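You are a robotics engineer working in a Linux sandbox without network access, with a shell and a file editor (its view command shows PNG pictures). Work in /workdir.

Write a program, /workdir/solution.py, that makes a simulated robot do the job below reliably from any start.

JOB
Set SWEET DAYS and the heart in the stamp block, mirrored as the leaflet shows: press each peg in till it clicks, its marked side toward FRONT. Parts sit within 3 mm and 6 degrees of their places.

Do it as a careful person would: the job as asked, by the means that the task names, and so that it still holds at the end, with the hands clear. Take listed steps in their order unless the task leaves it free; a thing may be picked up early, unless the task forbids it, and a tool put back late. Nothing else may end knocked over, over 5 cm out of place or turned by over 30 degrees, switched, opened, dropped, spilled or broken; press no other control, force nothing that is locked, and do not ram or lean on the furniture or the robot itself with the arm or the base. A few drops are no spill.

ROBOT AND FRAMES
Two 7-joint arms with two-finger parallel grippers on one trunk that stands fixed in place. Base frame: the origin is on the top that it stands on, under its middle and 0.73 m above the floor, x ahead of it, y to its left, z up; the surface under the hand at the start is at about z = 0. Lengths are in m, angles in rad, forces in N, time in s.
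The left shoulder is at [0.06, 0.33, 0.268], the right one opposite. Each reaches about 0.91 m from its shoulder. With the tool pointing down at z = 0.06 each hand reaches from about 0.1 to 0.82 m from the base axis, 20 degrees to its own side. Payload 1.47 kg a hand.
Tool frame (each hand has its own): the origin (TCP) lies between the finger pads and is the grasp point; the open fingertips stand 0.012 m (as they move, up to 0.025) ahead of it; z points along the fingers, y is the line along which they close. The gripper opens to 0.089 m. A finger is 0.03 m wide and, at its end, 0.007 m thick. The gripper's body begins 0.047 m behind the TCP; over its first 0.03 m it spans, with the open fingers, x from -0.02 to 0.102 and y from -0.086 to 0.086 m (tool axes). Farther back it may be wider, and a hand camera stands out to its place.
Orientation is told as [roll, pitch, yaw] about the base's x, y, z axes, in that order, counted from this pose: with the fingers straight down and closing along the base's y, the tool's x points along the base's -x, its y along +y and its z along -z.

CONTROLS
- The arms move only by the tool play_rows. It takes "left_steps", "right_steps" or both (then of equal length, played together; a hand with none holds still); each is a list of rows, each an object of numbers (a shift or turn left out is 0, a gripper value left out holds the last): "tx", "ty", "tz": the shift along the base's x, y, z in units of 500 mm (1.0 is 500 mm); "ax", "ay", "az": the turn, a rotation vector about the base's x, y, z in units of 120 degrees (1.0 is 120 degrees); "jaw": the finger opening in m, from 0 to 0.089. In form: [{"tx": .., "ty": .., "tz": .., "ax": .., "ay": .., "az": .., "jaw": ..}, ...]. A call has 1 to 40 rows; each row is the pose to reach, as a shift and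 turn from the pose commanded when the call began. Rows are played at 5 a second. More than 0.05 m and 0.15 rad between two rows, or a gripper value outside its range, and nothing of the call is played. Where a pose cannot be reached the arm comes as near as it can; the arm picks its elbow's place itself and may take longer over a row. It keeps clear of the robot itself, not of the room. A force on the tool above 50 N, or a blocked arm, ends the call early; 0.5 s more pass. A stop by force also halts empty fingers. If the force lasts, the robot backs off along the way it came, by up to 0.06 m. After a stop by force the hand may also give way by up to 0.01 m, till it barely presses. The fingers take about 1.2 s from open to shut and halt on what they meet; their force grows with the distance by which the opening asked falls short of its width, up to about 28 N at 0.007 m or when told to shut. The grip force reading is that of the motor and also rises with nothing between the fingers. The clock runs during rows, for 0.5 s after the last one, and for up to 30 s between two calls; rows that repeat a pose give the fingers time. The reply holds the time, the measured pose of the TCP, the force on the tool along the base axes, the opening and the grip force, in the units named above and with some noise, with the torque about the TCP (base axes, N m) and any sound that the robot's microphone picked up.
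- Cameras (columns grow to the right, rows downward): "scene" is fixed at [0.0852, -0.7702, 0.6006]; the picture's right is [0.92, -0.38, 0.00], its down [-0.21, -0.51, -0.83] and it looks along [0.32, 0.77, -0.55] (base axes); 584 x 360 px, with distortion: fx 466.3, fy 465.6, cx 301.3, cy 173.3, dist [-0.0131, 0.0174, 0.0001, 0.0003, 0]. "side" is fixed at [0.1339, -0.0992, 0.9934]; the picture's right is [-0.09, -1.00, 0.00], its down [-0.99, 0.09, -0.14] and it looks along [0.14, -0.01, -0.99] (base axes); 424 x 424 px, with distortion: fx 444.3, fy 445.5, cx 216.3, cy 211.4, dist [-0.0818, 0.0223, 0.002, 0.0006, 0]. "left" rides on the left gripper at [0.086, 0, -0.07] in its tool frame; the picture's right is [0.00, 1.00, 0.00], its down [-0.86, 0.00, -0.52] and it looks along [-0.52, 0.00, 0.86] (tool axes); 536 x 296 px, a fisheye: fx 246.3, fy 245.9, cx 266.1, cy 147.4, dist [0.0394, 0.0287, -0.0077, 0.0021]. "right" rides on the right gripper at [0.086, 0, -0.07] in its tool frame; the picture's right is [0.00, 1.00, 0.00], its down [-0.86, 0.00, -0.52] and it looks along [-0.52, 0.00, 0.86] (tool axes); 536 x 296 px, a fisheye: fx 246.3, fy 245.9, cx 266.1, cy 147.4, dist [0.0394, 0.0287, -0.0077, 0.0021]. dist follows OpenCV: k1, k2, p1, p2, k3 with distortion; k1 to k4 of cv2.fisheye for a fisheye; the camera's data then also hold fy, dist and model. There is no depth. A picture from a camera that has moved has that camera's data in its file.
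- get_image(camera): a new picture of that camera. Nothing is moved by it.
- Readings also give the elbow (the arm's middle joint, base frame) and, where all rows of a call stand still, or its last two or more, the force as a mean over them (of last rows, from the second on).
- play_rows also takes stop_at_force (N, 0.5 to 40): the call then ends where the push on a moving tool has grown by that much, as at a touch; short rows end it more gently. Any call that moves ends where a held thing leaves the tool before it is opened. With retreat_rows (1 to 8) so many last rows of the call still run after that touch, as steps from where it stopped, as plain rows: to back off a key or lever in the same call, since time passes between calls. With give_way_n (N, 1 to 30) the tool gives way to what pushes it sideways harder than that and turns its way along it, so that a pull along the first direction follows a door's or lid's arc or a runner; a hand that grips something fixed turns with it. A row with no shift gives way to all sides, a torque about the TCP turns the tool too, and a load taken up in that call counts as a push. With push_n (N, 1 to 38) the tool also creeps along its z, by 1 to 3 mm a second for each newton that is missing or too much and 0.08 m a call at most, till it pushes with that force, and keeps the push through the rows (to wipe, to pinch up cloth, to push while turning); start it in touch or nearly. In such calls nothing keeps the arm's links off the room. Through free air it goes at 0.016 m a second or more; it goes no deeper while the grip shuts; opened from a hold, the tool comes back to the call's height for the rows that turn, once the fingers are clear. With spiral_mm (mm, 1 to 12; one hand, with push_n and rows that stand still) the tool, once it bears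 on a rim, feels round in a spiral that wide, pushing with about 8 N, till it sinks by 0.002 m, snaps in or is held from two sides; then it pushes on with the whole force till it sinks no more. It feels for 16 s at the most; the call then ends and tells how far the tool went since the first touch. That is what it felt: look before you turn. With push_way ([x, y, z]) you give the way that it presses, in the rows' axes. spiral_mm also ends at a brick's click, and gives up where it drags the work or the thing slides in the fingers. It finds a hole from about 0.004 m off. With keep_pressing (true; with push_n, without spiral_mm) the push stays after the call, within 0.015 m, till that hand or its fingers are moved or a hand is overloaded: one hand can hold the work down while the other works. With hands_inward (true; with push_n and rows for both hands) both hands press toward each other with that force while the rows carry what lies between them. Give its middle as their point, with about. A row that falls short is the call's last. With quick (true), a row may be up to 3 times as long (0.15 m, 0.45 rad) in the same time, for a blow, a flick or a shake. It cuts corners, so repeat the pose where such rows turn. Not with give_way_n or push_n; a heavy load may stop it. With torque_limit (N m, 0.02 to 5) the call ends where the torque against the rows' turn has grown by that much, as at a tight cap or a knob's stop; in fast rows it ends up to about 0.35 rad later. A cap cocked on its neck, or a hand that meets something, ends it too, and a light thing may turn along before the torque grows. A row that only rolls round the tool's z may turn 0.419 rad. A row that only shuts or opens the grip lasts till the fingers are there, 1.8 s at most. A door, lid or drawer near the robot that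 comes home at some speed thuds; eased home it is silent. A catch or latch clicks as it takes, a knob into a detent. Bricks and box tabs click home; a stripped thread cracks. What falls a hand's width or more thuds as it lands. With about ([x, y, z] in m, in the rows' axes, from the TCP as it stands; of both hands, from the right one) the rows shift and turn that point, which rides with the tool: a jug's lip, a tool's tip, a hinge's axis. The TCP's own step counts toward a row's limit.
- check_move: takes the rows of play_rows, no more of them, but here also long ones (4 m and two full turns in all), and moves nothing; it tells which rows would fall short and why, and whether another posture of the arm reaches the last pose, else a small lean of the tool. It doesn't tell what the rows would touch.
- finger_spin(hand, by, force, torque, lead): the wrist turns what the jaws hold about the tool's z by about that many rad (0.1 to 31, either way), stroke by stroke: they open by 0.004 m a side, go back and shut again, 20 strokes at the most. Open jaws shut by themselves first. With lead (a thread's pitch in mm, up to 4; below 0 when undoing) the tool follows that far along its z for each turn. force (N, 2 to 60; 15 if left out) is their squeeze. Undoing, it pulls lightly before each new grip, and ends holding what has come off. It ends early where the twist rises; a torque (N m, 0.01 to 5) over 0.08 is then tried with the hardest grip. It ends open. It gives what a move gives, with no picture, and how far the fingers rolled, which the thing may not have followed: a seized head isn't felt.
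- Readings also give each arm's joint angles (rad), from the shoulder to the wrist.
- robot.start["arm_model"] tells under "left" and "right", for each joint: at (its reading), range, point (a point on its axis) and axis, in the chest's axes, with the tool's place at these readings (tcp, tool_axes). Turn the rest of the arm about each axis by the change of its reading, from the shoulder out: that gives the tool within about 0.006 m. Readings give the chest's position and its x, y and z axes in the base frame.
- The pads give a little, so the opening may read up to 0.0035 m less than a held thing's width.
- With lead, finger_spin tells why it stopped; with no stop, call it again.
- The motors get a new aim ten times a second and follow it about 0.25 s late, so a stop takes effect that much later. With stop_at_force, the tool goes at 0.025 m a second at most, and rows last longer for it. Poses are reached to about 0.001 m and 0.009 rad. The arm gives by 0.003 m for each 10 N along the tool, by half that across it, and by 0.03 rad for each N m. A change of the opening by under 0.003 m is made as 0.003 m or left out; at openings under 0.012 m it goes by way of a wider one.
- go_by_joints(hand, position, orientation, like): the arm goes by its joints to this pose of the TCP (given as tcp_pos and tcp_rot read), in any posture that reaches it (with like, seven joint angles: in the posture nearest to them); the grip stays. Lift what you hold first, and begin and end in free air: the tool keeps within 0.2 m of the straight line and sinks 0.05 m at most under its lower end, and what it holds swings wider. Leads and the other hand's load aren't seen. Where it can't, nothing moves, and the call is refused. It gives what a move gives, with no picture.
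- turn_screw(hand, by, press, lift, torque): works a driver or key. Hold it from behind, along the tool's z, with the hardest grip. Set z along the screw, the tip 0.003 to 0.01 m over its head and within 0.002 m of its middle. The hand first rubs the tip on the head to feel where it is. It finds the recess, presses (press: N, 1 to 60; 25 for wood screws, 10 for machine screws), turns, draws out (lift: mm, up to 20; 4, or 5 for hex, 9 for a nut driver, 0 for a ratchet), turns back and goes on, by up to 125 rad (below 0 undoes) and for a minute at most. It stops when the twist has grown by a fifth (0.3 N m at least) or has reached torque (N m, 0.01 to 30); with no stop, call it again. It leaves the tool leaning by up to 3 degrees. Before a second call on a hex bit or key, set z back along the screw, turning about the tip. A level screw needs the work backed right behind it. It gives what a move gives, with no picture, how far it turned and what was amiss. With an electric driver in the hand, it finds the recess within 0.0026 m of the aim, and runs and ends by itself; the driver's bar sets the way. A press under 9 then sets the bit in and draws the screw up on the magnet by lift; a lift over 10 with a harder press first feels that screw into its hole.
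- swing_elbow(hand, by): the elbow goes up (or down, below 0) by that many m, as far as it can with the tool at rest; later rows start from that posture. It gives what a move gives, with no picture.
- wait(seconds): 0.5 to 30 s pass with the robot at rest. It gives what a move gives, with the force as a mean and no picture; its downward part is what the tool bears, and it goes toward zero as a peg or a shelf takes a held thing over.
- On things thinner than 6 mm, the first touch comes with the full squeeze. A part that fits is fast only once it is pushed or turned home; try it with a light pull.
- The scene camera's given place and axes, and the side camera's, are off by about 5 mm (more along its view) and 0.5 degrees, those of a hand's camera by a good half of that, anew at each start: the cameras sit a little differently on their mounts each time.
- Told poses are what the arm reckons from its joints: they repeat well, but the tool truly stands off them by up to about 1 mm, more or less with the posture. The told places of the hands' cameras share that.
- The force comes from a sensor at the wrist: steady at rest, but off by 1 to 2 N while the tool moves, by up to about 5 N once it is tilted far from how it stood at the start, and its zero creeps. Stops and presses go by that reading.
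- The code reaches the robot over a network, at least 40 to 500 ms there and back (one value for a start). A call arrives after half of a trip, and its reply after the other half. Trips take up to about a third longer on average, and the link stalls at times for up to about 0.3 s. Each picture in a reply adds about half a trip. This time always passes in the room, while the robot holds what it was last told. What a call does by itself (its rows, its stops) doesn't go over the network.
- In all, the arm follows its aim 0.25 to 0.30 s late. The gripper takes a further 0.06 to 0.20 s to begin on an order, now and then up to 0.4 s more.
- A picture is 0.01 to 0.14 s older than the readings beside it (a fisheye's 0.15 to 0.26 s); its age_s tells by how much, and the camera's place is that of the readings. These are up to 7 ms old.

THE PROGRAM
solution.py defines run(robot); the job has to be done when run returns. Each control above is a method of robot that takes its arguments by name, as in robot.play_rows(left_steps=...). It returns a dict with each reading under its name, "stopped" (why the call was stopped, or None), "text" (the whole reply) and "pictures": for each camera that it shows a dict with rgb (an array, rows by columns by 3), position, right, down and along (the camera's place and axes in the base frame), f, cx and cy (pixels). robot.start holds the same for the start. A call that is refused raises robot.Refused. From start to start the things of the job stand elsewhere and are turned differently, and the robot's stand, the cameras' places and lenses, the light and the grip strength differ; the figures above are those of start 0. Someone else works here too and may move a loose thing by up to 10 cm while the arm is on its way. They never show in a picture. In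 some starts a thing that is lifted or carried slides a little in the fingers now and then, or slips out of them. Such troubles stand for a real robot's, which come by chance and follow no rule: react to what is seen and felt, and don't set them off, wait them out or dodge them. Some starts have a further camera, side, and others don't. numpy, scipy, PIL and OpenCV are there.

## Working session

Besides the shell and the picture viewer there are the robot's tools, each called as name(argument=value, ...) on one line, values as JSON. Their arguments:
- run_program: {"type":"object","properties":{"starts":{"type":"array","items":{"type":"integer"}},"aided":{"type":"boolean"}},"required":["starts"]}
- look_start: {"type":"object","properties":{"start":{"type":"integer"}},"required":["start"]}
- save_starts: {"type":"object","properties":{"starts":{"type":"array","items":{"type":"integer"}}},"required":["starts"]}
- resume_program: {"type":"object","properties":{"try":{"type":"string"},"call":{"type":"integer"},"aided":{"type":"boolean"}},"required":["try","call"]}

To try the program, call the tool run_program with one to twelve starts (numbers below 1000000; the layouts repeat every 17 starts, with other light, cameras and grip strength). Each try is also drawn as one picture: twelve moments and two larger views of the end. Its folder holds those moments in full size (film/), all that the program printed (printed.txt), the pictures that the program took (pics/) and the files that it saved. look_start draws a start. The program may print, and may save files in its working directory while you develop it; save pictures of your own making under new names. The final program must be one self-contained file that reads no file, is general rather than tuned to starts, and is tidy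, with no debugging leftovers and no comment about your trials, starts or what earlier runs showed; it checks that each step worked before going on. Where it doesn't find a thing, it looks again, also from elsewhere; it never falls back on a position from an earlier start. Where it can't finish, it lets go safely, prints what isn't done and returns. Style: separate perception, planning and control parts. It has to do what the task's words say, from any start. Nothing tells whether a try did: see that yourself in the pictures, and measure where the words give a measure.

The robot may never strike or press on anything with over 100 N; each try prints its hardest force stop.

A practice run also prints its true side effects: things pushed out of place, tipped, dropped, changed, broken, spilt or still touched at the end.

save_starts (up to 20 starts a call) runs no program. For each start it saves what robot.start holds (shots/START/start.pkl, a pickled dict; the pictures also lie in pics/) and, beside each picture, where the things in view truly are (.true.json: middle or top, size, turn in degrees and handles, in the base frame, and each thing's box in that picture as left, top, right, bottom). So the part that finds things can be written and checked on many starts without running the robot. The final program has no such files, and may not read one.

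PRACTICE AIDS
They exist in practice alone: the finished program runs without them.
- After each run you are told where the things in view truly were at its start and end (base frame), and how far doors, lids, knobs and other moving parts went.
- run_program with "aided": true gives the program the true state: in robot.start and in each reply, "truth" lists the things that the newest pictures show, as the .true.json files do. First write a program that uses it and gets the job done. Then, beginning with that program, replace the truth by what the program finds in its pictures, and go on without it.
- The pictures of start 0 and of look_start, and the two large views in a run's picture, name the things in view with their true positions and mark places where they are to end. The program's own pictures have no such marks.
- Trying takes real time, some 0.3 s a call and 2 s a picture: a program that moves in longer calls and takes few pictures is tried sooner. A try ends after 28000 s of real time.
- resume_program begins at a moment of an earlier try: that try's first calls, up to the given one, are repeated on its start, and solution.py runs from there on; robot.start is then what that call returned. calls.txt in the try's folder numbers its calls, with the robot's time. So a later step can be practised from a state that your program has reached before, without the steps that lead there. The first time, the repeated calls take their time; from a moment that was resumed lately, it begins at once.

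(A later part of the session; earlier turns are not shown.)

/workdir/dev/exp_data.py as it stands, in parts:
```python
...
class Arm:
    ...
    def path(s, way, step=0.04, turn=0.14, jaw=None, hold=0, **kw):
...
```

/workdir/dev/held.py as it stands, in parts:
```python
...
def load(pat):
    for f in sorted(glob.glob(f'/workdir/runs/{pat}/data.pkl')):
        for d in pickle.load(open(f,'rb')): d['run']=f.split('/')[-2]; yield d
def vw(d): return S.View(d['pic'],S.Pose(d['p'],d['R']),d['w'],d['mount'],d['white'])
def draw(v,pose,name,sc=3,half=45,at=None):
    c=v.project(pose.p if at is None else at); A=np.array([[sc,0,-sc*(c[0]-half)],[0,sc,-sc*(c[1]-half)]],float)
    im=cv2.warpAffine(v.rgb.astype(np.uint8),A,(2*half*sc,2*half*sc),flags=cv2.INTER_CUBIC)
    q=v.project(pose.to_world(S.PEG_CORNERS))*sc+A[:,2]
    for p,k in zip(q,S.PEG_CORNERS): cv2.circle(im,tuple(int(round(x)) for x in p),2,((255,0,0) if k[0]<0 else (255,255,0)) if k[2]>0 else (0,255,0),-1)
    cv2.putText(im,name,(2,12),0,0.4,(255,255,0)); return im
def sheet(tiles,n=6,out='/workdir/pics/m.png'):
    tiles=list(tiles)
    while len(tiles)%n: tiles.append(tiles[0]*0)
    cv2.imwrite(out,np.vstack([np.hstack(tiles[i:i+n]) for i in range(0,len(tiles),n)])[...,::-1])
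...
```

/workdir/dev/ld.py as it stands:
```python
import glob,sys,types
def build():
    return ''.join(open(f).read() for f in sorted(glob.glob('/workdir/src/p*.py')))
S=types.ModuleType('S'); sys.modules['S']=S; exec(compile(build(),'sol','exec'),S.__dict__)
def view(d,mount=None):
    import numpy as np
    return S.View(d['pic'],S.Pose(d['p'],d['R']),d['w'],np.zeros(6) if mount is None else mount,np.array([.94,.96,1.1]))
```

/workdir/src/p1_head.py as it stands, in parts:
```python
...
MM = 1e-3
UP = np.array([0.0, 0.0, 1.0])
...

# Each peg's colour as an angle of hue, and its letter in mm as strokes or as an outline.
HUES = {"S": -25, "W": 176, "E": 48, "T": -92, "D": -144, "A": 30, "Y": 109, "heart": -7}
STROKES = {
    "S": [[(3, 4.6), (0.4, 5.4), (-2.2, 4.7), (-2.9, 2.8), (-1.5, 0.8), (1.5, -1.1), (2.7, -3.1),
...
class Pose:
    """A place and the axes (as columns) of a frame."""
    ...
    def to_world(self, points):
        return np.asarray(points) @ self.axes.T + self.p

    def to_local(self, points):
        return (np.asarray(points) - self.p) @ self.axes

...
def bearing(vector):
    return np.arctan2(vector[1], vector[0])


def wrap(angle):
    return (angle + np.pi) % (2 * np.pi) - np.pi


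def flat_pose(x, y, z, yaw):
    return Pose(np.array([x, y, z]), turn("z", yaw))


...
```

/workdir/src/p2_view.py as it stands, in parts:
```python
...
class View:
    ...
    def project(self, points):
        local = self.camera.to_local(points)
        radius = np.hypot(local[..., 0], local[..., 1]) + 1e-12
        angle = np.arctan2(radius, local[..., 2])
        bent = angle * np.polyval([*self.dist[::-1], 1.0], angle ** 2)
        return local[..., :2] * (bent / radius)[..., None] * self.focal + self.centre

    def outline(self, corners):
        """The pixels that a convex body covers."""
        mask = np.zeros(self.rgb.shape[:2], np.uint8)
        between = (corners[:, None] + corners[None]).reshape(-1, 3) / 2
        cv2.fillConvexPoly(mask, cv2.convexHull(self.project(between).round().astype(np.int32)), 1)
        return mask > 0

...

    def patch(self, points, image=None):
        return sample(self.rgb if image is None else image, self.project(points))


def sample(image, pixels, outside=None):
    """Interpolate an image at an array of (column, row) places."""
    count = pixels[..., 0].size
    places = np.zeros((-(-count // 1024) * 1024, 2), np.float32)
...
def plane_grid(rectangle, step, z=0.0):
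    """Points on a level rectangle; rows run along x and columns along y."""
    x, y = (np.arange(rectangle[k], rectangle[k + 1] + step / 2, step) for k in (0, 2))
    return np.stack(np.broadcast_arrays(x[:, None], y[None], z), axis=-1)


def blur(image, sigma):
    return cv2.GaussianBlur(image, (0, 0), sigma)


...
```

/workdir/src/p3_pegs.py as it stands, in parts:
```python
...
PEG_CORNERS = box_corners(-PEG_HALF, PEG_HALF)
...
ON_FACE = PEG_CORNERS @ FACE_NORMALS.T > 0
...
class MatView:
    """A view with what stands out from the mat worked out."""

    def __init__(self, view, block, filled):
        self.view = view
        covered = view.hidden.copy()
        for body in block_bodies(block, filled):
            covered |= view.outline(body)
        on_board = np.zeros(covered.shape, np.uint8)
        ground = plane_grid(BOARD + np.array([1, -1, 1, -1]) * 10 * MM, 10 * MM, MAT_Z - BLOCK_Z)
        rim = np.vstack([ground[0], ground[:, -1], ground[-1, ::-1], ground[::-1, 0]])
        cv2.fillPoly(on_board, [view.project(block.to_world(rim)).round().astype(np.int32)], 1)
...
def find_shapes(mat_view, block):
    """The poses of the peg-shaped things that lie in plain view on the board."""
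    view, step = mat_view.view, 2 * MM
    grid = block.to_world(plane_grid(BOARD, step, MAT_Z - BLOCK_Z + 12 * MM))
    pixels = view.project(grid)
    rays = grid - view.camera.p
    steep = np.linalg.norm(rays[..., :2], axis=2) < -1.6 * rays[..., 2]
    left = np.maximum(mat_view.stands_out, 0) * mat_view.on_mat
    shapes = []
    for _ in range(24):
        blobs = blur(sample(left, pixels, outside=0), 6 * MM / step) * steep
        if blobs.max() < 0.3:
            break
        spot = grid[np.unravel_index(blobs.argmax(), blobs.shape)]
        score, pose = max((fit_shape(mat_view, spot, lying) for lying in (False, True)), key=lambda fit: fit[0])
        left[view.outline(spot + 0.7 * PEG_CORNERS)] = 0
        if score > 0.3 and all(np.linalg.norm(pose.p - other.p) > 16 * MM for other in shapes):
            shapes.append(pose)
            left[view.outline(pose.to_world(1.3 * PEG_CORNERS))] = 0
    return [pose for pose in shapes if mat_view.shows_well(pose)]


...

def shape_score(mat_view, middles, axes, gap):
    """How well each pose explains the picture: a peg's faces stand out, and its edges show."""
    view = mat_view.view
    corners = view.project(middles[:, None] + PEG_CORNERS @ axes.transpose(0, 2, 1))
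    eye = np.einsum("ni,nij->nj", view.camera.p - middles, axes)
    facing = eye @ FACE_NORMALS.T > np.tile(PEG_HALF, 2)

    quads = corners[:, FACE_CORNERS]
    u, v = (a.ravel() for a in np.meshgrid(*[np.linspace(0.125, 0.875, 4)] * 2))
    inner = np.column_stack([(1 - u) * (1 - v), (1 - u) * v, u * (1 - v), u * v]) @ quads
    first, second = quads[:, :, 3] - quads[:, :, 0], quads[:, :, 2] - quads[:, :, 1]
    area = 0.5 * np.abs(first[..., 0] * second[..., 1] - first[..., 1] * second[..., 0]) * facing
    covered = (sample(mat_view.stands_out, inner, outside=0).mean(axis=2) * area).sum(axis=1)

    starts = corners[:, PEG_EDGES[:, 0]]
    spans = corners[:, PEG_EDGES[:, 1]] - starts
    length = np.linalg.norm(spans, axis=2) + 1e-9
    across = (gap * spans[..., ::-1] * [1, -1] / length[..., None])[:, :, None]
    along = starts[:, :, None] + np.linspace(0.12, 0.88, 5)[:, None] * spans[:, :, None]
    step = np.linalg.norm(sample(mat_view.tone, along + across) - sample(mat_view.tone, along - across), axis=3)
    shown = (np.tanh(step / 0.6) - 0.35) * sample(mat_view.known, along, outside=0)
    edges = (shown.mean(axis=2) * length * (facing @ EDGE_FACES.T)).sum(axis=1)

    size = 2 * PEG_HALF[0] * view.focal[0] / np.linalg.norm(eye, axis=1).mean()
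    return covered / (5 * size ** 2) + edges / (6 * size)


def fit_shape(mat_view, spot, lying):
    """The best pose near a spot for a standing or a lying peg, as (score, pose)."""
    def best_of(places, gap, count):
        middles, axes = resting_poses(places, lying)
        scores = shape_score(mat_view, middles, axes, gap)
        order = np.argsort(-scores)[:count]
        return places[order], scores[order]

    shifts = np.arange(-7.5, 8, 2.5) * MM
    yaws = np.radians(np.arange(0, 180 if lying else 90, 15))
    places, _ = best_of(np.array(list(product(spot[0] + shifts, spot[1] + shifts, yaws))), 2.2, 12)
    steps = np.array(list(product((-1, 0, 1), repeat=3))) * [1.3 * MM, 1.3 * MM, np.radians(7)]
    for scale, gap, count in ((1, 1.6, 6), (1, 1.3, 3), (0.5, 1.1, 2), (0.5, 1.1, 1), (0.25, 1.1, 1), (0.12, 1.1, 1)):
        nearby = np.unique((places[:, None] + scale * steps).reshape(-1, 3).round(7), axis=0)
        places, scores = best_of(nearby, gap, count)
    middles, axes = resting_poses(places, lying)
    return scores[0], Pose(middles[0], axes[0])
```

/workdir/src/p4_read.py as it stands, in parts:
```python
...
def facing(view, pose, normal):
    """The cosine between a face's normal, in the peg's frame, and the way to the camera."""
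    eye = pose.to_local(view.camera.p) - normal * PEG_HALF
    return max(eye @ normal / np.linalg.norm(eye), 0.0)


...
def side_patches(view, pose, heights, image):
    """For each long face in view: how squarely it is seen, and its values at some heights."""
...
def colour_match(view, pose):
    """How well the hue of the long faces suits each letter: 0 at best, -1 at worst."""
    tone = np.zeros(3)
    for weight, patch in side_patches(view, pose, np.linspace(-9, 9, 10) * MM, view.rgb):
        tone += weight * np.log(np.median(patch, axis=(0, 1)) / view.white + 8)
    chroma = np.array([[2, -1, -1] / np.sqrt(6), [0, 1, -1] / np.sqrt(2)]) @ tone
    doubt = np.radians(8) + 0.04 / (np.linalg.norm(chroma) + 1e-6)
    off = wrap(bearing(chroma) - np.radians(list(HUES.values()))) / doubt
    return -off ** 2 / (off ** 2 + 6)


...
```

```bash
cd /workdir; python - <<'E'
import re
def sub(f,a,b,n=1):
    s=open(f).read(); assert s.count(a)>=1,(f,a); s=s.replace(a,b) if n==0 else s.replace(a,b,n); open(f,'w').write(s)
sub('src/p1_head.py','''# Each peg's colour as an angle of hue, and its letter in mm as strokes or as an outline.
HUES = {"S": -25, "W": 176, "E": 48, "T": -92, "D": -144, "A": 30, "Y": 109, "heart": -7}
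''','''# Each peg's colour as hue in degrees and strength, and its letter in mm as strokes or as an outline.
HUES = {"S": -29, "W": 176, "E": 48, "T": -92, "D": -144, "A": 30, "Y": 109, "heart": -7}
STRENGTHS = {"S": 0.28, "W": 0.48, "E": 0.58, "T": 0.36, "D": 0.5, "A": 0.6, "Y": 0.33, "heart": 0.74}
''')
sub('src/p2_view.py','''    def patch(self, points, image=None):
        return sample(self.rgb if image is None else image, self.project(points))
''','''    def patch(self, points, image=None):
        return sample(self.rgb if image is None else image, self.project(points))

    def chroma(self, rgb):
        """Colours without their brightness, as complex numbers whose angle is the hue."""
        return np.log(rgb / self.white + 8) @ np.exp(2j * np.pi / 3 * np.arange(3)) * np.sqrt(2 / 3)
''')
sub('src/p4_read.py','''    tone = np.zeros(3)
    for weight, patch in side_patches(view, pose, np.linspace(-9, 9, 10) * MM, view.rgb):
        tone += weight * np.log(np.median(patch, axis=(0, 1)) / view.white + 8)
    chroma = np.array([[2, -1, -1] / np.sqrt(6), [0, 1, -1] / np.sqrt(2)]) @ tone
    doubt = np.radians(8) + 0.04 / (np.linalg.norm(chroma) + 1e-6)
    off = wrap(bearing(chroma) - np.radians(list(HUES.values()))) / doubt
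''','''    chroma = sum(weight * view.chroma(np.median(patch, axis=(0, 1)))
                 for weight, patch in side_patches(view, pose, np.linspace(-9, 9, 10) * MM, view.rgb))
    doubt = np.radians(8) + 0.04 / (abs(chroma) + 1e-6)
    off = wrap(np.angle(chroma) - np.radians(list(HUES.values()))) / doubt
''')
sub('src/p3_pegs.py','''def shape_score(mat_view, middles, axes, gap):
    """How well each pose explains the picture: a peg's faces stand out, and its edges show."""
    view = mat_view.view
''','''def shape_score(cues, middles, axes, gap):
    """How well each pose explains a MatView or a ColourView: a peg's faces stand out, and its edges show."""
    view = cues.view
''')
s=open('src/p3_pegs.py').read()
a=s.index('def shape_score'); b=s.index('def fit_shape')
body=s[a:b].replace('mat_view.','cues.').replace('.mean(axis=2) * area).sum(axis=1)','.mean(axis=2) * area) @ cues.face_weights')
open('src/p3_pegs.py','w').write(s[:a]+body+s[b:])
sub('src/p3_pegs.py','''    """A view with what stands out from the mat worked out."""
''','''    """A view with what stands out from the mat worked out."""
    face_weights = np.ones(6)
''')
E
cat > src/p4b_stray.py <<'E'


# --------------------------------------------------------------------------
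# Perception: a dropped peg, wherever and however it has come to rest
# --------------------------------------------------------------------------

class ColourView:
    """A view in which the colour of one peg stands out; the letter's face hasn't that colour."""
    face_weights = np.array([1, 1, -0.3, 1, 1, 1])

    def __init__(self, view, letter, lookalikes):
        self.view = view
        covered = view.hidden.copy()
        for pose in lookalikes:
            covered |= view.outline(pose.to_world(1.15 * PEG_CORNERS))
        self.known = (~covered).astype(np.float32)
        smooth = blur(view.rgb, 0.7)
        self.tone = np.log(smooth + 8)
        chroma = view.chroma(smooth) * np.exp(-1j * np.radians(HUES[letter])) / STRENGTHS[letter]
        likeness = np.tanh(5 * (np.minimum(chroma.real, 1.2) - 0.55 - 3 * chroma.imag ** 2)).astype(np.float32)
        self.stands_out = cv2.morphologyEx(likeness, cv2.MORPH_CLOSE, np.ones((5, 5))) * self.known


def find_spots(colour_views, place, reach):
    """Points near a place at which all views show a peg-sized patch of the colour, the best first."""
    step = 3 * MM
    square = np.repeat(place[:2], 2) + (reach + 30 * MM) * np.array([-1, 1, -1, 1])
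    grid = np.array([plane_grid(square, step, z) for z in np.arange(12, 80, 8) * MM])
    votes = np.zeros(grid.shape[:3])
    for cues, (layer, points) in product(colour_views, enumerate(grid)):
        pixels = cues.view.project(points)
        likeness = np.maximum(sample(cues.stands_out, pixels, outside=0), 0)
        patch = blur(likeness, 5 * MM / step) - blur(likeness, 18 * MM / step)
        votes[layer] += np.minimum(patch, 0.45) + 0.1 * patch - 0.15 * sample(cues.known, pixels, outside=0)
    votes[np.linalg.norm((grid - place)[..., :2], axis=3) > reach] = 0
    spots = []
    while votes.max() > 0.25 and len(spots) < 3:
        spots.append(grid[np.unravel_index(votes.argmax(), votes.shape)])
        votes[np.linalg.norm((grid - spots[-1])[..., :2], axis=3) < 30 * MM] = 0
    return spots


def fit_stray(colour_views, spot):
    """The best pose in space for a peg near a spot, by a random search that narrows; as (score, pose)."""
    random = np.random.default_rng(0)
    middles, axes = spot[None], np.eye(3)[None]
    for count, shift, spin, gap, keep in ((4000, 3, 3, 2.5, 60), (2500, 2, 0.25, 2, 30), (1500, 1.3, 0.15, 1.6, 12),
                                          (800, 0.8, 0.08, 1.3, 4), (500, 0.4, 0.04, 1.1, 1)):
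        parents = np.arange(count) % len(middles)
        middles = middles[parents] + shift * MM * random.normal(size=(count, 3))
        axes = Rotation.from_rotvec(spin * random.normal(size=(count, 3))).as_matrix() @ axes[parents]
        scores = np.mean([shape_score(cues, middles, axes, gap) for cues in colour_views], axis=0)
        best = np.argsort(-scores)[:keep]
        middles, axes = middles[best], axes[best]
    return scores.max(), Pose(middles[0], axes[0])
E
cat > dev/t_stray.py <<'E'
import sys,time; sys.path.insert(0,'/workdir/dev')
from held import *
from collections import defaultdict
np.set_printoptions(precision=1,suppress=True,linewidth=200)
N={'pink':'S','teal':'W','yell':'E','purp':'T','blue':'D','oran':'A','gree':'Y','red ':'heart'}
G=defaultdict(list)
for d in load('011*'):
    if d['tag'] in('far','near'): G[d['run'],d['id'],d['tag']].append(d)
def cviews(D):
    d=D[0]; L=d['letter']; c=np.array(d['stray']['centre'])
    alike=[S.flat_pose(*t['centre'],0) for t in d['truth'] if 'peg' in t['name'] and abs(S.HUES[N[t['name'][:4]]]-S.HUES[L])<30 and np.linalg.norm(np.array(t['centre'])-c)>0.01]
    return [S.ColourView(vw(d),L,alike) for d in D]
T=[]
for (run,i,tag),D in G.items():
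    if tag!='far': continue
    d=D[0]; c=np.array(d['stray']['centre']); t0=time.time()
    V=cviews(D); spots=S.find_spots(V,d['place'],0.13)
    out=[]
    for s in spots:
        sc,p=S.fit_stray(V,s); out.append('%s->%.2f%s'%(((s-c)*1e3).round().astype(int),sc,((p.p-c)*1e3).round().astype(int)))
    line='%s %d %-5s z%2d t%3d far %s'%(run[-2:],i,d['letter'],c[2]*1e3,d['stray']['tilt'],' '.join(out))
    if (run,i,'near') in G:
        V=cviews(G[run,i,'near']); sp=S.find_spots(V,G[run,i,'near'][0]['place'],0.02)
        if sp:
            sc,p=S.fit_stray(V,sp[0]); line+=' | near %.2f %s tilt %.0f'%(sc,(p.p-c)*1e3,np.degrees(np.arccos(p.axes[2,2])))
            T.append(draw(V[-1].view,p,'%s %d'%(run[-2:],i),sc=2,half=40))
        else: line+=' | near NONE'
    print(line)
sheet(T,10)
E
time python dev/t_stray.py
```

```text
34 0 E     z27 t 90 far [0 2 1]->0.93[-1  0  1] | near 0.98 [-0.8  0.9  0.6] tilt 91
34 1 T     z61 t  0 far [  2  -2 -25]->0.42[ 11  -3 -20] | near 0.60 [-0.8  0.  -2.8] tilt 3
34 2 D     z13 t 71 far [-11   3  -1]->0.74[-3  0  0] | near 0.94 [-3.   0.3 -1.2] tilt 80
34 3 A     z 9 t 90 far [3 4 3]->0.91[ 2 -2  1] [-42 -26   3]->0.38[-41 -19   0] [-45  31   3]->0.31[-41  23   1] | near 0.79 [ 0.9 -2.   0.2] tilt 88
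34 4 Y     z14 t180 far [-2  5 -2]->0.35[ 0  0 -1] | near 0.33 [-0.5  0.4  1.1] tilt 177
36 0 W     z61 t  0 far  | near 0.30 [-0.9 -2.  -4.4] tilt 5
36 1 E     z 9 t 90 far [-9  8  3]->0.76[-5  2 -3] [  -6 -163   11]->0.12[  -1 -172    9] [ -12 -103    3]->-0.03[ -17 -103    6] | near 0.75 [-4.1  3.2  1.1] tilt 89
36 2 E     z 9 t 90 far [ 2 -3  3]->0.86[ 1 -1  0] | near 0.84 [-0.3 -0.9 -0.6] tilt 90
36 3 T     z56 t125 far [-2 -3 12]->0.39[ 0 -1  2] | near 0.56 [ 0.1 -2.2  0.5] tilt 54
37 0 D     z27 t 90 far [4 0 1]->0.80[ 1 -1  1] | near 0.76 [ 1.  -1.   0.6] tilt 91
37 1 Y     z 9 t 90 far [-3  1  3]->0.61[-1  0  0] | near 0.61 [-0.6 -0.8  0.3] tilt 89
37 2 S     z27 t 90 far [ 2 -3  9]->0.90[ 0 -2  1] [26 15 49]->0.06[26  8 61] | near 0.90 [ 0.2 -1.3  0.5] tilt 91
37 3 heart z27 t 90 far [0 4 1]->0.91[0 2 0] | near 0.80 [0.4 2.  1.1] tilt 84
39 0 E     z61 t  0 far [ -2   2 -17]->0.54[ 0  0 -3] | near 0.42 [ 1.  -0.5 -3.5] tilt 8
39 1 E     z61 t  0 far [  2  -3 -17]->0.40[ 0  1 -3] | near 0.48 [ 0.9  1.8 -2.6] tilt 6
39 2 T     z 9 t 90 far [-4  4  3]->0.81[-2  1  0] | near 0.62 [-2.6  1.1  0.7] tilt 95
39 3 D     z27 t 90 far [-2 -2  9]->0.81[-1  0  0] | near 0.84 [-0.3 -0.2  1.1] tilt 91
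41 0 E     z56 t 90 far [4 2 4]->0.84[1 0 1] | near 0.74 [1.1 0.1 0. ] tilt 91
41 1 E     z 9 t 90 far [  3 -11   3]->0.75[ 0 -1  0] | near 0.59 [-0.  -1.4  0.2] tilt 89
41 2 T     z 9 t 90 far [ 2 -2  3]->0.64[2 0 0] | near 0.65 [1.  0.5 0.3] tilt 88
41 3 D     z 9 t 90 far [-1 -5  3]->0.83[0 0 0] | near 0.81 [-0.1 -0.8  0.9] tilt 88
42 0 T     z27 t 90 far [-1  1 -7]->0.55[0 0 1] | near 0.71 [ 1.5 -0.5  0.8] tilt 91
42 1 D     z56 t 90 far [ 1  4 -4]->0.61[0 1 0] | near 0.74 [0.6 0.8 0.3] tilt 88
42 2 A     z14 t  0 far [-2 13  6]->0.68[1 2 0] | near 0.60 [ 1.2  1.8 -1.3] tilt 4
42 3 Y     z32 t180 far [-1  0  4]->0.73[0 1 1] | near 0.59 [-0.1  2.   0. ] tilt 177
42 4 S     z56 t 90 far [1 9 4]->0.72[1 2 0] | near 0.68 [0.8 1.5 0.1] tilt 91
43 0 E     z 9 t 90 far [0 6 3]->0.99[0 2 0] [-126 -105   35]->0.35[-129 -107   31] [-108  -81   59]->0.22[-109  -77   68] | near 1.06 [-0.1  1.3  0. ] tilt 90
43 1 E     z27 t 90 far [-2  0  1]->1.03[-2  1  1] [-26  18  33]->0.30[-21  12  28] | near 0.99 [-1.6  0.8  0.7] tilt 91
43 2 T     z27 t 90 far [-3  5  9]->0.91[-2  2  1] | near 0.87 [-2.   1.9  0.3] tilt 92
43 3 A     z27 t 90 far [-4  4  1]->0.97[-1  1  0] [-19 -26  41]->0.25[-15 -28  44] [-31 -86   9]->0.26[-30 -81   1] | near 0.94 [-1.3  0.6  0.4] tilt 92
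45 0 A     z27 t 90 far [ 8 -2  1]->0.82[0 0 2] | near 0.78 [ 0.4 -0.2  0.9] tilt 89
45 1 Y     z27 t 90 far [ 0 -1  9]->0.64[ 1 -1  0] | near 0.66 [ 1.6 -0.3  0.6] tilt 87
45 2 S     z 9 t 90 far [-2  1 11]->1.04[-2  0  1] | near 1.04 [-1.6  1.2  1.6] tilt 95
45 3 heart z13 t 80 far [ 7  1 -1]->0.76[ 1 -1  2] [ 73 -20  15]->0.41[ 73 -23   9] | near 0.73 [ 0.2 -1.2  1.8] tilt 67
real	0m16.905s
user	0m17.599s
sys	0m0.875s
```

View /workdir/pics/m.png

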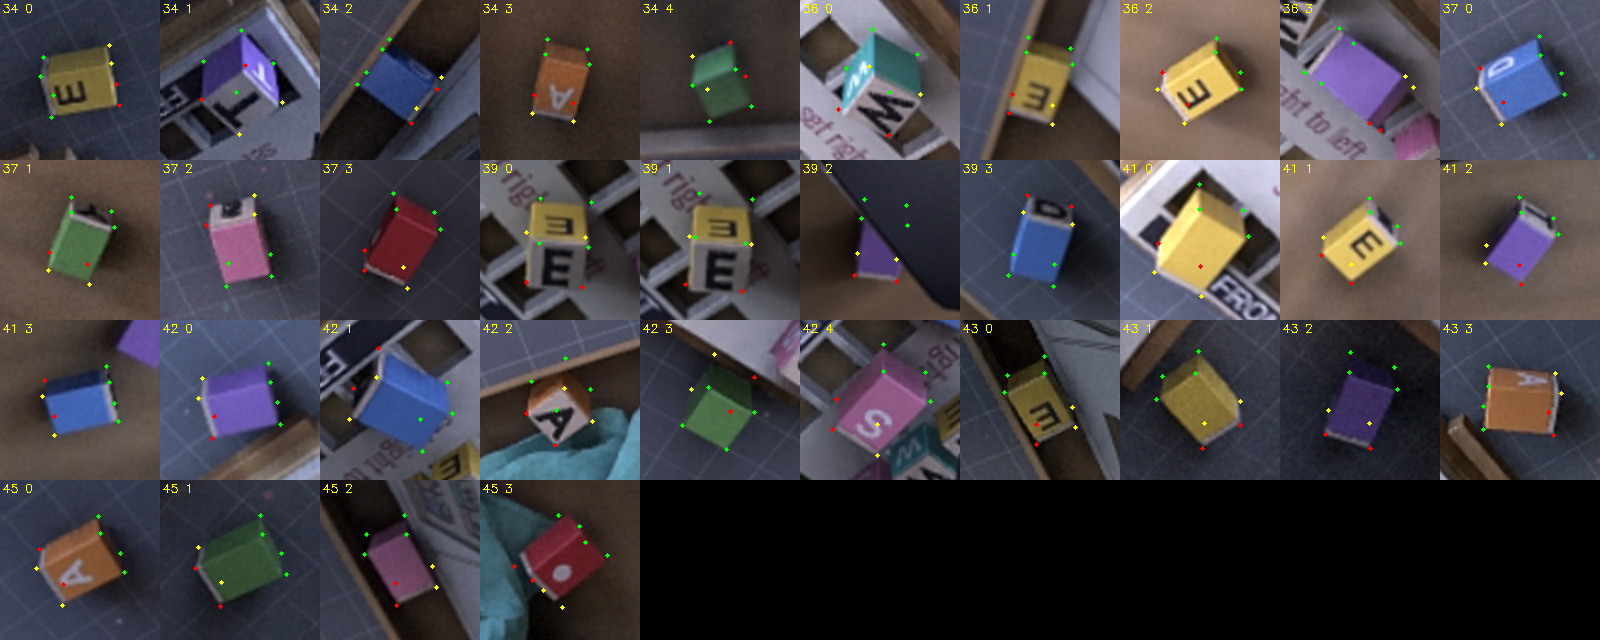

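```bash
cd /workdir; cat > dev/t_stray2.py <<'E'
import sys,time; sys.path.insert(0,'/workdir/dev')
from held import *
from collections import defaultdict
from multiprocessing import Pool
cv2.setNumThreads(1)
np.set_printoptions(precision=1,suppress=True,linewidth=200)
N={'pink':'S','teal':'W','yell':'E','purp':'T','blue':'D','oran':'A','gree':'Y','red ':'heart'}
G=defaultdict(list)
for d in load('011*'):
    if d['tag'] in('far','near'): G[d['run'],d['id'],d['tag']].append(d)
def job(key):
    D=G[key]; d=D[0]; b=S.Pose(*d['block']); out=[]
    pegs={tuple(t['centre']):t for e in D for t in e['truth'] if 'peg' in t['name']}.values()
    def isset(t): return abs(t['centre'][2]-0.0515)<0.0011 and t['tilt']<3
    views=[vw(e) for e in D]
    for L in S.KINDS:
        sim=[t for t in pegs if abs(S.HUES[N[t['name'][:4]]]-S.HUES[L])<30]
        V=[S.ColourView(v,L,[S.flat_pose(*t['centre'],0) for t in sim if isset(t)]) for v in views]
        want=[t for t in sim if N[t['name'][:4]]==L and not isset(t) and np.linalg.norm((t['centre']-d['place'])[:2])<0.11]
        fits=[S.fit_stray(V,s) for s in S.find_spots(V,d['place'],0.13)]
        for t in want:
            near=[(sc,p) for sc,p in fits if np.linalg.norm(p.p-t['centre'])<0.025]
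            sc,p=max(near,key=lambda f:f[0]) if near else (0,None)
            out.append((1,sc,'%s %d %s %s z%d t%d'%(key[0][-2:],key[1],key[2],L,t['centre'][2]*1e3,t['tilt']),None if p is None else (p.p-t['centre'])*1e3))
        for sc,p in fits:
            if all(np.linalg.norm(p.p-t['centre'])>0.025 for t in sim if not isset(t)): out.append((0,sc,'%s %d %s %s'%(key[0][-2:],key[1],key[2],L),b.to_local(p.p)*1e3))
    return out
with Pool(2) as P: R=sum(P.map(job,list(G)),[])
T=sorted([r for r in R if r[0]],key=lambda r:r[1]); F=sorted([r for r in R if not r[0]],key=lambda r:-r[1])
print(len(T),'true; err>4mm:',sum(r[3] is None or np.linalg.norm(r[3])>4.5 for r in T),len(F),'false')
for t,f in zip(T[:14],F[:14]): print('%.2f %-26s %-22s || %.2f %-18s %s'%(t[1],t[2],t[3],f[1],f[2],f[3]))
print('on block:',[(round(r[1],2),r[2]) for r in F if abs(r[3][0])<75 and abs(r[3][1])<90][:6])
E
time python dev/t_stray2.py
```

```text
105 true; err>4mm: 11 170 false
0.00 36 0 far W z61 t0          None                   || 0.43 45 3 near W        [  -9.2 -429.9  -10. ]
0.00 43 1 far A z32 t0          None                   || 0.42 45 3 far W         [ -29.4 -419.7  -20.1]
0.24 45 0 near S z32 t0         [-0.7  0.1 -8.8]       || 0.42 43 0 far A         [ 58.9 -27.5  -9.5]
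0.29 39 3 near E z61 t0         [ 1.8 -1.6 -3.3]       || 0.41 45 3 far heart     [ 138.1 -461.5  -25.1]
0.32 43 1 near A z32 t0         [-2.2  0.5 -5.9]       || 0.40 45 3 near heart    [ 138.  -462.4  -24.3]
0.33 34 4 near Y z14 t180       [0.  0.3 0.7]          || 0.39 42 2 far W         [ -42.8 -422.8  -34.9]
0.33 43 2 near heart z27 t90    [-1.3  0.6  0.5]       || 0.38 34 3 far A         [ 183.1 -245.8  -38.4]
0.34 36 0 near W z61 t0         [-0.6 -2.1 -2.6]       || 0.38 45 3 near W        [ -41.2 -425.2  -16.1]
0.35 34 4 far Y z14 t180        [-0.2  0.4 -0.6]       || 0.37 45 1 near A        [ 51.8  37.2 -17.9]
0.37 42 3 near heart z32 t0     [ 0.8  1.  -1.8]       || 0.37 34 2 near A        [227.6 207.2  35.6]
0.37 42 4 far Y z32 t180        [1.3 0.7 3.9]          || 0.37 43 3 near A        [ 59.2 -33.3  -6.7]
0.39 36 3 far T z56 t125        [ 0.5 -0.5  2.1]       || 0.36 37 2 far E         [ 49.4  35.8 -23.6]
0.40 39 1 far E z61 t0          [-0.2  0.8 -3. ]       || 0.35 43 0 far E         [ 61.4 -26.4  -6.8]
0.40 42 3 far heart z32 t0      [ 0.  -3.1 -6.9]       || 0.35 37 2 far A         [ 51.4  46.7 -15.7]
on block: [(np.float64(0.42), '43 0 far A'), (np.float64(0.37), '45 1 near A'), (np.float64(0.37), '43 3 near A'), (np.float64(0.36), '37 2 far E'), (np.float64(0.35), '43 0 far E'), (np.float64(0.35), '37 2 far A')]
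real	0m51.770s
user	1m24.876s
sys	0m4.870s
```

```bash
cd /workdir; python - <<'E'
def sub(f,a,b):
    s=open(f).read(); assert s.count(a)==1,(f,a); open(f,'w').write(s.replace(a,b))
f='src/p4b_stray.py'
sub(f,'''

def find_spots''','''
    def inside_and_around(self, pose):
        """How much of the colour there is on a peg at this pose and just around it, pixel by pixel."""
        body, wide, wider = (self.view.outline(pose.to_world(size * PEG_CORNERS)) for size in (0.9, 1.2, 1.6))
        if facing(self.view, pose, UP) > 0:
            body &= ~self.view.outline(pose.to_world(1.1 * PEG_CORNERS[ON_FACE[:, 2]]))
        return [self.stands_out[mask & (self.known > 0)] for mask in (body, wider & ~wide)]


def find_spots''')
sub(f,'votes.max() > 0.25 and len(spots) < 3','votes.max() > 0.1 and len(spots) < 4')
sub(f,'''narrows; as (score, pose)."""''','''narrows.

    Gives (how clearly its colour stands out there, from 0 to 1; the pose). The spot may be too low,
    since the coloured sides of a standing peg line up under it."""''')
sub(f,'middles, axes = spot[None], np.eye(3)[None]','middles, axes = spot + np.array([[0], [10], [20]]) * MM * UP, np.array([np.eye(3)] * 3)')
sub(f,'(4000, 3, 3, 2.5, 60)','(6000, 3, 3, 2.5, 60)')
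sub(f,'''    return scores.max(), Pose(middles[0], axes[0])''','''    pose = Pose(middles[0], axes[0])
    on, around = (np.concatenate(part) for part in zip(*(cues.inside_and_around(pose) for cues in colour_views)))
    return (on.sum() / (on.size + 50) - around.sum() / (around.size + 50)) / 2, pose''')
sub('src/p1_head.py','{"S": 0.28, "W": 0.48, "E": 0.58, "T": 0.36, "D": 0.5, "A": 0.6, "Y": 0.33, "heart": 0.74}','{"S": 0.26, "W": 0.38, "E": 0.6, "T": 0.32, "D": 0.48, "A": 0.64, "Y": 0.26, "heart": 0.68}')
E
time python dev/t_stray2.py
```

```text
105 true; err>4mm: 5 401 false
0.33 34 3 near A z9 t90         [-0.9  0.9 -0.6]       || 0.93 43 2 near heart    [   3.4 -187.2   38.5]
0.34 34 3 far A z9 t90          [-1.1  0.6  0.4]       || 0.91 39 2 near W        [-158.6 -155.3   24.9]
0.50 42 2 far A z14 t0          [1.1 2.2 0.7]          || 0.90 39 1 near heart    [  16.7 -132.2   37.5]
0.51 36 0 far W z61 t0          [-0.4 -1.3 -0.1]       || 0.89 45 3 far heart     [ 105.1 -475.2   47.3]
0.56 41 1 near E z9 t90         [ 0.2 -1.3 -0.7]       || 0.88 43 1 far heart     [  -6.  -152.7   25.2]
0.59 42 2 near A z14 t0         [ 1.1  0.5 -2.1]       || 0.87 42 4 near heart    [  15.2 -123.6   32.2]
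0.62 41 1 far E z9 t90          [ 0.3 -1.4 -0.2]       || 0.87 42 2 near heart    [  91.3 -404.1   36.8]
0.63 34 2 far D z13 t71         [-2.6  0.1 -0.6]       || 0.85 42 4 near heart    [  10.  -148.6   11.5]
0.63 34 2 far D z11 t79         [-1.6  0.1  1.4]       || 0.85 45 3 far heart     [ 124.6 -415.6   48.7]
0.63 41 0 far E z27 t90         [-1.   0.8  0.6]       || 0.83 43 1 far heart     [  24.  -162.5   53.1]
0.64 45 0 far Y z32 t0          [-0.5  0.2 -0.8]       || 0.82 42 2 near heart    [  67.8 -460.1   40.2]
0.66 37 1 far Y z9 t90          [-1.1  0.1  0.2]       || 0.81 39 0 near heart    [  20.5 -129.    39.4]
0.67 42 4 far Y z32 t180        [-1.8 -1.2 -7.1]       || 0.81 43 3 near S        [ 87.3 183.1  23.7]
0.67 36 1 near E z9 t90         [1.3 1.7 1.2]          || 0.81 45 3 near heart    [ 117.9 -421.5   35.5]
on block: [(np.float32(0.79), '43 3 near T'), (np.float32(0.75), '36 3 far T'), (np.float32(0.69), '39 0 near S'), (np.float32(0.69), '42 1 near A'), (np.float32(0.68), '42 1 near heart'), (np.float32(0.65), '39 3 near S')]
real	1m24.320s
user	2m30.310s
sys	0m7.817s
```

```bash
cd /workdir; python - <<'E'
def sub(f,a,b):
    s=open(f).read(); assert s.count(a)==1,(f,a); open(f,'w').write(s.replace(a,b))
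f='src/p4b_stray.py'
sub(f,'''    def inside_and_around(self, pose):
        """How much of the colour there is on a peg at this pose and just around it, pixel by pixel."""''','''    def contrast(self, pose):
        """How much more of the colour there is on a peg at this pose than just around it; 1 at most."""''')
sub(f,'''        return [self.stands_out[mask & (self.known > 0)] for mask in (body, wider & ~wide)]''','''        on, around = (self.stands_out[mask].sum() / (self.known[mask].sum() + 30) for mask in (body, wider & ~wide))
        return (on - around) / 2''')
sub(f,'''    on, around = (np.concatenate(part) for part in zip(*(cues.inside_and_around(pose) for cues in colour_views)))
    return (on.sum() / (on.size + 50) - around.sum() / (around.size + 50)) / 2, pose''','''    global LAST; LAST=(scores.max(),sorted(cues.contrast(pose) for cues in colour_views))
    return scores.max() * np.median([cues.contrast(pose) for cues in colour_views]), pose''')
sub('src/p1_head.py','"E": 0.6, "T": 0.32, "D": 0.48, "A": 0.64','"E": 0.58, "T": 0.32, "D": 0.48, "A": 0.6')
s=open('dev/t_stray2.py').read()
s=s.replace("fits=[S.fit_stray(V,s) for s in S.find_spots(V,d['place'],0.13)]","fits=[]\n        for s in S.find_spots(V,d['place'],0.13):\n            fits.append(S.fit_stray(V,s)); fits[-1][1].last=S.LAST")
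s=s.replace("(p.p-t['centre'])*1e3))","(p.p-t['centre'])*1e3,p and p.last))").replace("b.to_local(p.p)*1e3))","b.to_local(p.p)*1e3,p.last))")
s+="pickle.dump(R,open('/tmp/R.pkl','wb'))\n"
open('dev/t_stray2.py','w').write(s)
E
time python dev/t_stray2.py; python - <<'E'
import pickle,numpy as np
R=pickle.load(open('/tmp/R.pkl','rb'))
for k,sg in((1,1),(0,-1)):
  for r in sorted([r for r in R if r[0]==k and r[4]],key=lambda r:sg*r[1])[:9]: print(k,r[2],'%.2f'%r[4][0],np.round(r[4][1],2))
E
```

```text
105 true; err>4mm: 3 426 false
0.19 36 0 far W z61 t0          [-0.4 -1.3 -0.1]       || 0.29 45 3 far heart     [ 138.  -461.8  -24.2]
0.22 34 3 near A z9 t90         [-0.8  0.8  0.6]       || 0.28 45 3 near heart    [ 138.1 -461.8  -23.6]
0.23 34 3 far A z9 t90          [-1.2  0.5  0.8]       || 0.20 43 0 far A         [ 63.2 -21.8  -4.4]
0.24 43 2 near heart z27 t90    [-1.4  1.3 -1.5]       || 0.19 45 3 near W        [ -41.2 -425.3  -15.3]
0.26 42 4 far Y z32 t180        [-1.8 -1.2 -7.1]       || 0.19 43 3 near A        [ 56.8 -34.9 -11.6]
0.27 43 1 far A z32 t0          [-1.   2.2 -0.2]       || 0.18 42 2 far W         [ -40.7 -418.3  -33.2]
0.27 42 2 near A z14 t0         [0.6 1.5 1.1]          || 0.18 43 0 far E         [ 60.9 -26.5  -7.9]
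0.27 34 4 far Y z14 t180        [-0.1  0.5  1.1]       || 0.18 45 1 near A        [ 51.8  37.2 -18.3]
0.29 34 4 near Y z14 t180       [-0.5  0.4  0.8]       || 0.18 45 3 far W         [  30.4 -414.5  -28.1]
0.30 42 3 near heart z32 t0     [ 1.4  1.3 -0.5]       || 0.17 43 3 near E        [ 46.6 -40.4 -29.4]
0.30 42 2 far A z14 t0          [0.3 4.  1.2]          || 0.17 43 1 near A        [ 52.    5.3 -19.2]
0.32 43 1 near A z32 t0         [-1.8  0.7 -2.1]       || 0.17 37 2 near A        [ 51.5 -37.8 -22.5]
0.33 42 0 near D z27 t90        [1.5 0.1 0.5]          || 0.17 42 2 near W        [  29.1 -413.9  -24.4]
0.34 39 1 far E z61 t0          [0.1 0.8 1. ]          || 0.16 43 0 far A         [72.9 -7.1  7.9]
on block: [(np.float64(0.2), '43 0 far A'), (np.float64(0.19), '43 3 near A'), (np.float64(0.18), '43 0 far E'), (np.float64(0.18), '45 1 near A'), (np.float64(0.17), '43 3 near E'), (np.float64(0.17), '43 1 near A')]
1 36 0 far W z61 t0 0.28 [0.19 0.66 0.84]
1 34 3 near A z9 t90 0.81 [0.23 0.27 0.28]
1 34 3 far A z9 t90 0.93 [0.19 0.25 0.35]
1 43 2 near heart z27 t90 0.35 [0.4  0.68 0.94]
1 42 4 far Y z32 t180 0.37 [0.47 0.7  0.71]
1 43 1 far A z32 t0 0.46 [0.51 0.59 0.89]
1 42 2 near A z14 t0 0.48 [0.46 0.56 0.79]
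1 34 4 far Y z14 t180 0.41 [0.64 0.66 0.73]
1 34 4 near Y z14 t180 0.36 [0.59 0.81 0.82]
0 45 3 far heart 0.41 [0.71 0.71 0.72]
0 45 3 near heart 0.40 [0.67 0.71 0.75]
0 43 0 far A 0.41 [0.   0.49 0.67]
0 45 3 near W 0.52 [0.25 0.37 0.49]
0 43 3 near A 0.36 [0.13 0.52 0.56]
0 42 2 far W 0.46 [0.34 0.39 0.4 ]
0 43 0 far E 0.36 [0.   0.49 0.59]
0 45 1 near A 0.36 [0.27 0.49 0.49]
0 45 3 far W 0.49 [0.35 0.36 0.36]
real	1m33.035s
user	2m48.051s
sys	0m8.068s
```

```bash
cd /workdir
grep -h snap runs/01[01]*/log.txt | sed 's/.*snap//' | tr -d '[]' | awk -F, '{printf "%.0f\n", $3*1000}' | sort -n | uniq -c; grep -rh -m1 -o ".\{200\}first touch.\{300\}" runs/00[2-6]*/*.txt | head -3; grep -h -i "heard" runs/00[2-6]*/*.txt | head -5 | cut -c1-300;  grep -n "push_n" runs/010_start0/calls.txt | head -2 | cut -c1-400
```

```text
      7 -9
     18 -8
     73 -7
      6 -6
z 0.078 [ 0.3335 -0.1166  0.0797] [ 0.002 -0.005 -1.572] [ 0.4 -3.3  6.3] 0.018 27.5 {'t': 29.9, 'heard': 'snap'}
spiral [ 0.384  -0.0174  0.0787] [-0.012 -0.009 -1.581] [-0.7 -1.1  2.4] 0.0182 28.3 {'stopped': 'stopped in row 1 (right hand): it sank and bears again, or is held from two sides; the commanded pose is now the measured one', 't': 130.9, 'the right tool went since the first touch': [-0.0019, 0.001, 
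['t: 130.9', "right joints allow a turn about the tool's z of: [4.014, -2.269]", 'the right tool went since the first touch: [-0.0019, 0.001, -0.0091]', 'heard: snap', 'stopped in row 1 (right hand): it sank and bears again, or is held from two sides; the commanded pose is now the measured one']
spiral [0.3837 0.0052 0.078 ] [-0.01  -0.017 -1.569] [-0.3 -1.   1.5] 0.0182 28.0 {'stopped': 'stopped in row 1 (right hand): it sank and bears again, or is held from two sides; the commanded pose is now the measured one', 't': 158.8, 'the right tool went since the first touch': [-0.0002, 0.0004, -0
['t: 158.8', "right joints allow a turn about the tool's z of: [4.538, -2.443]", 'the right tool went since the first touch: [-0.0002, 0.0004, -0.0068]', 'heard: snap', 'stopped in row 1 (right hand): it sank and bears again, or is held from two sides; the commanded pose is now the measured one']
```

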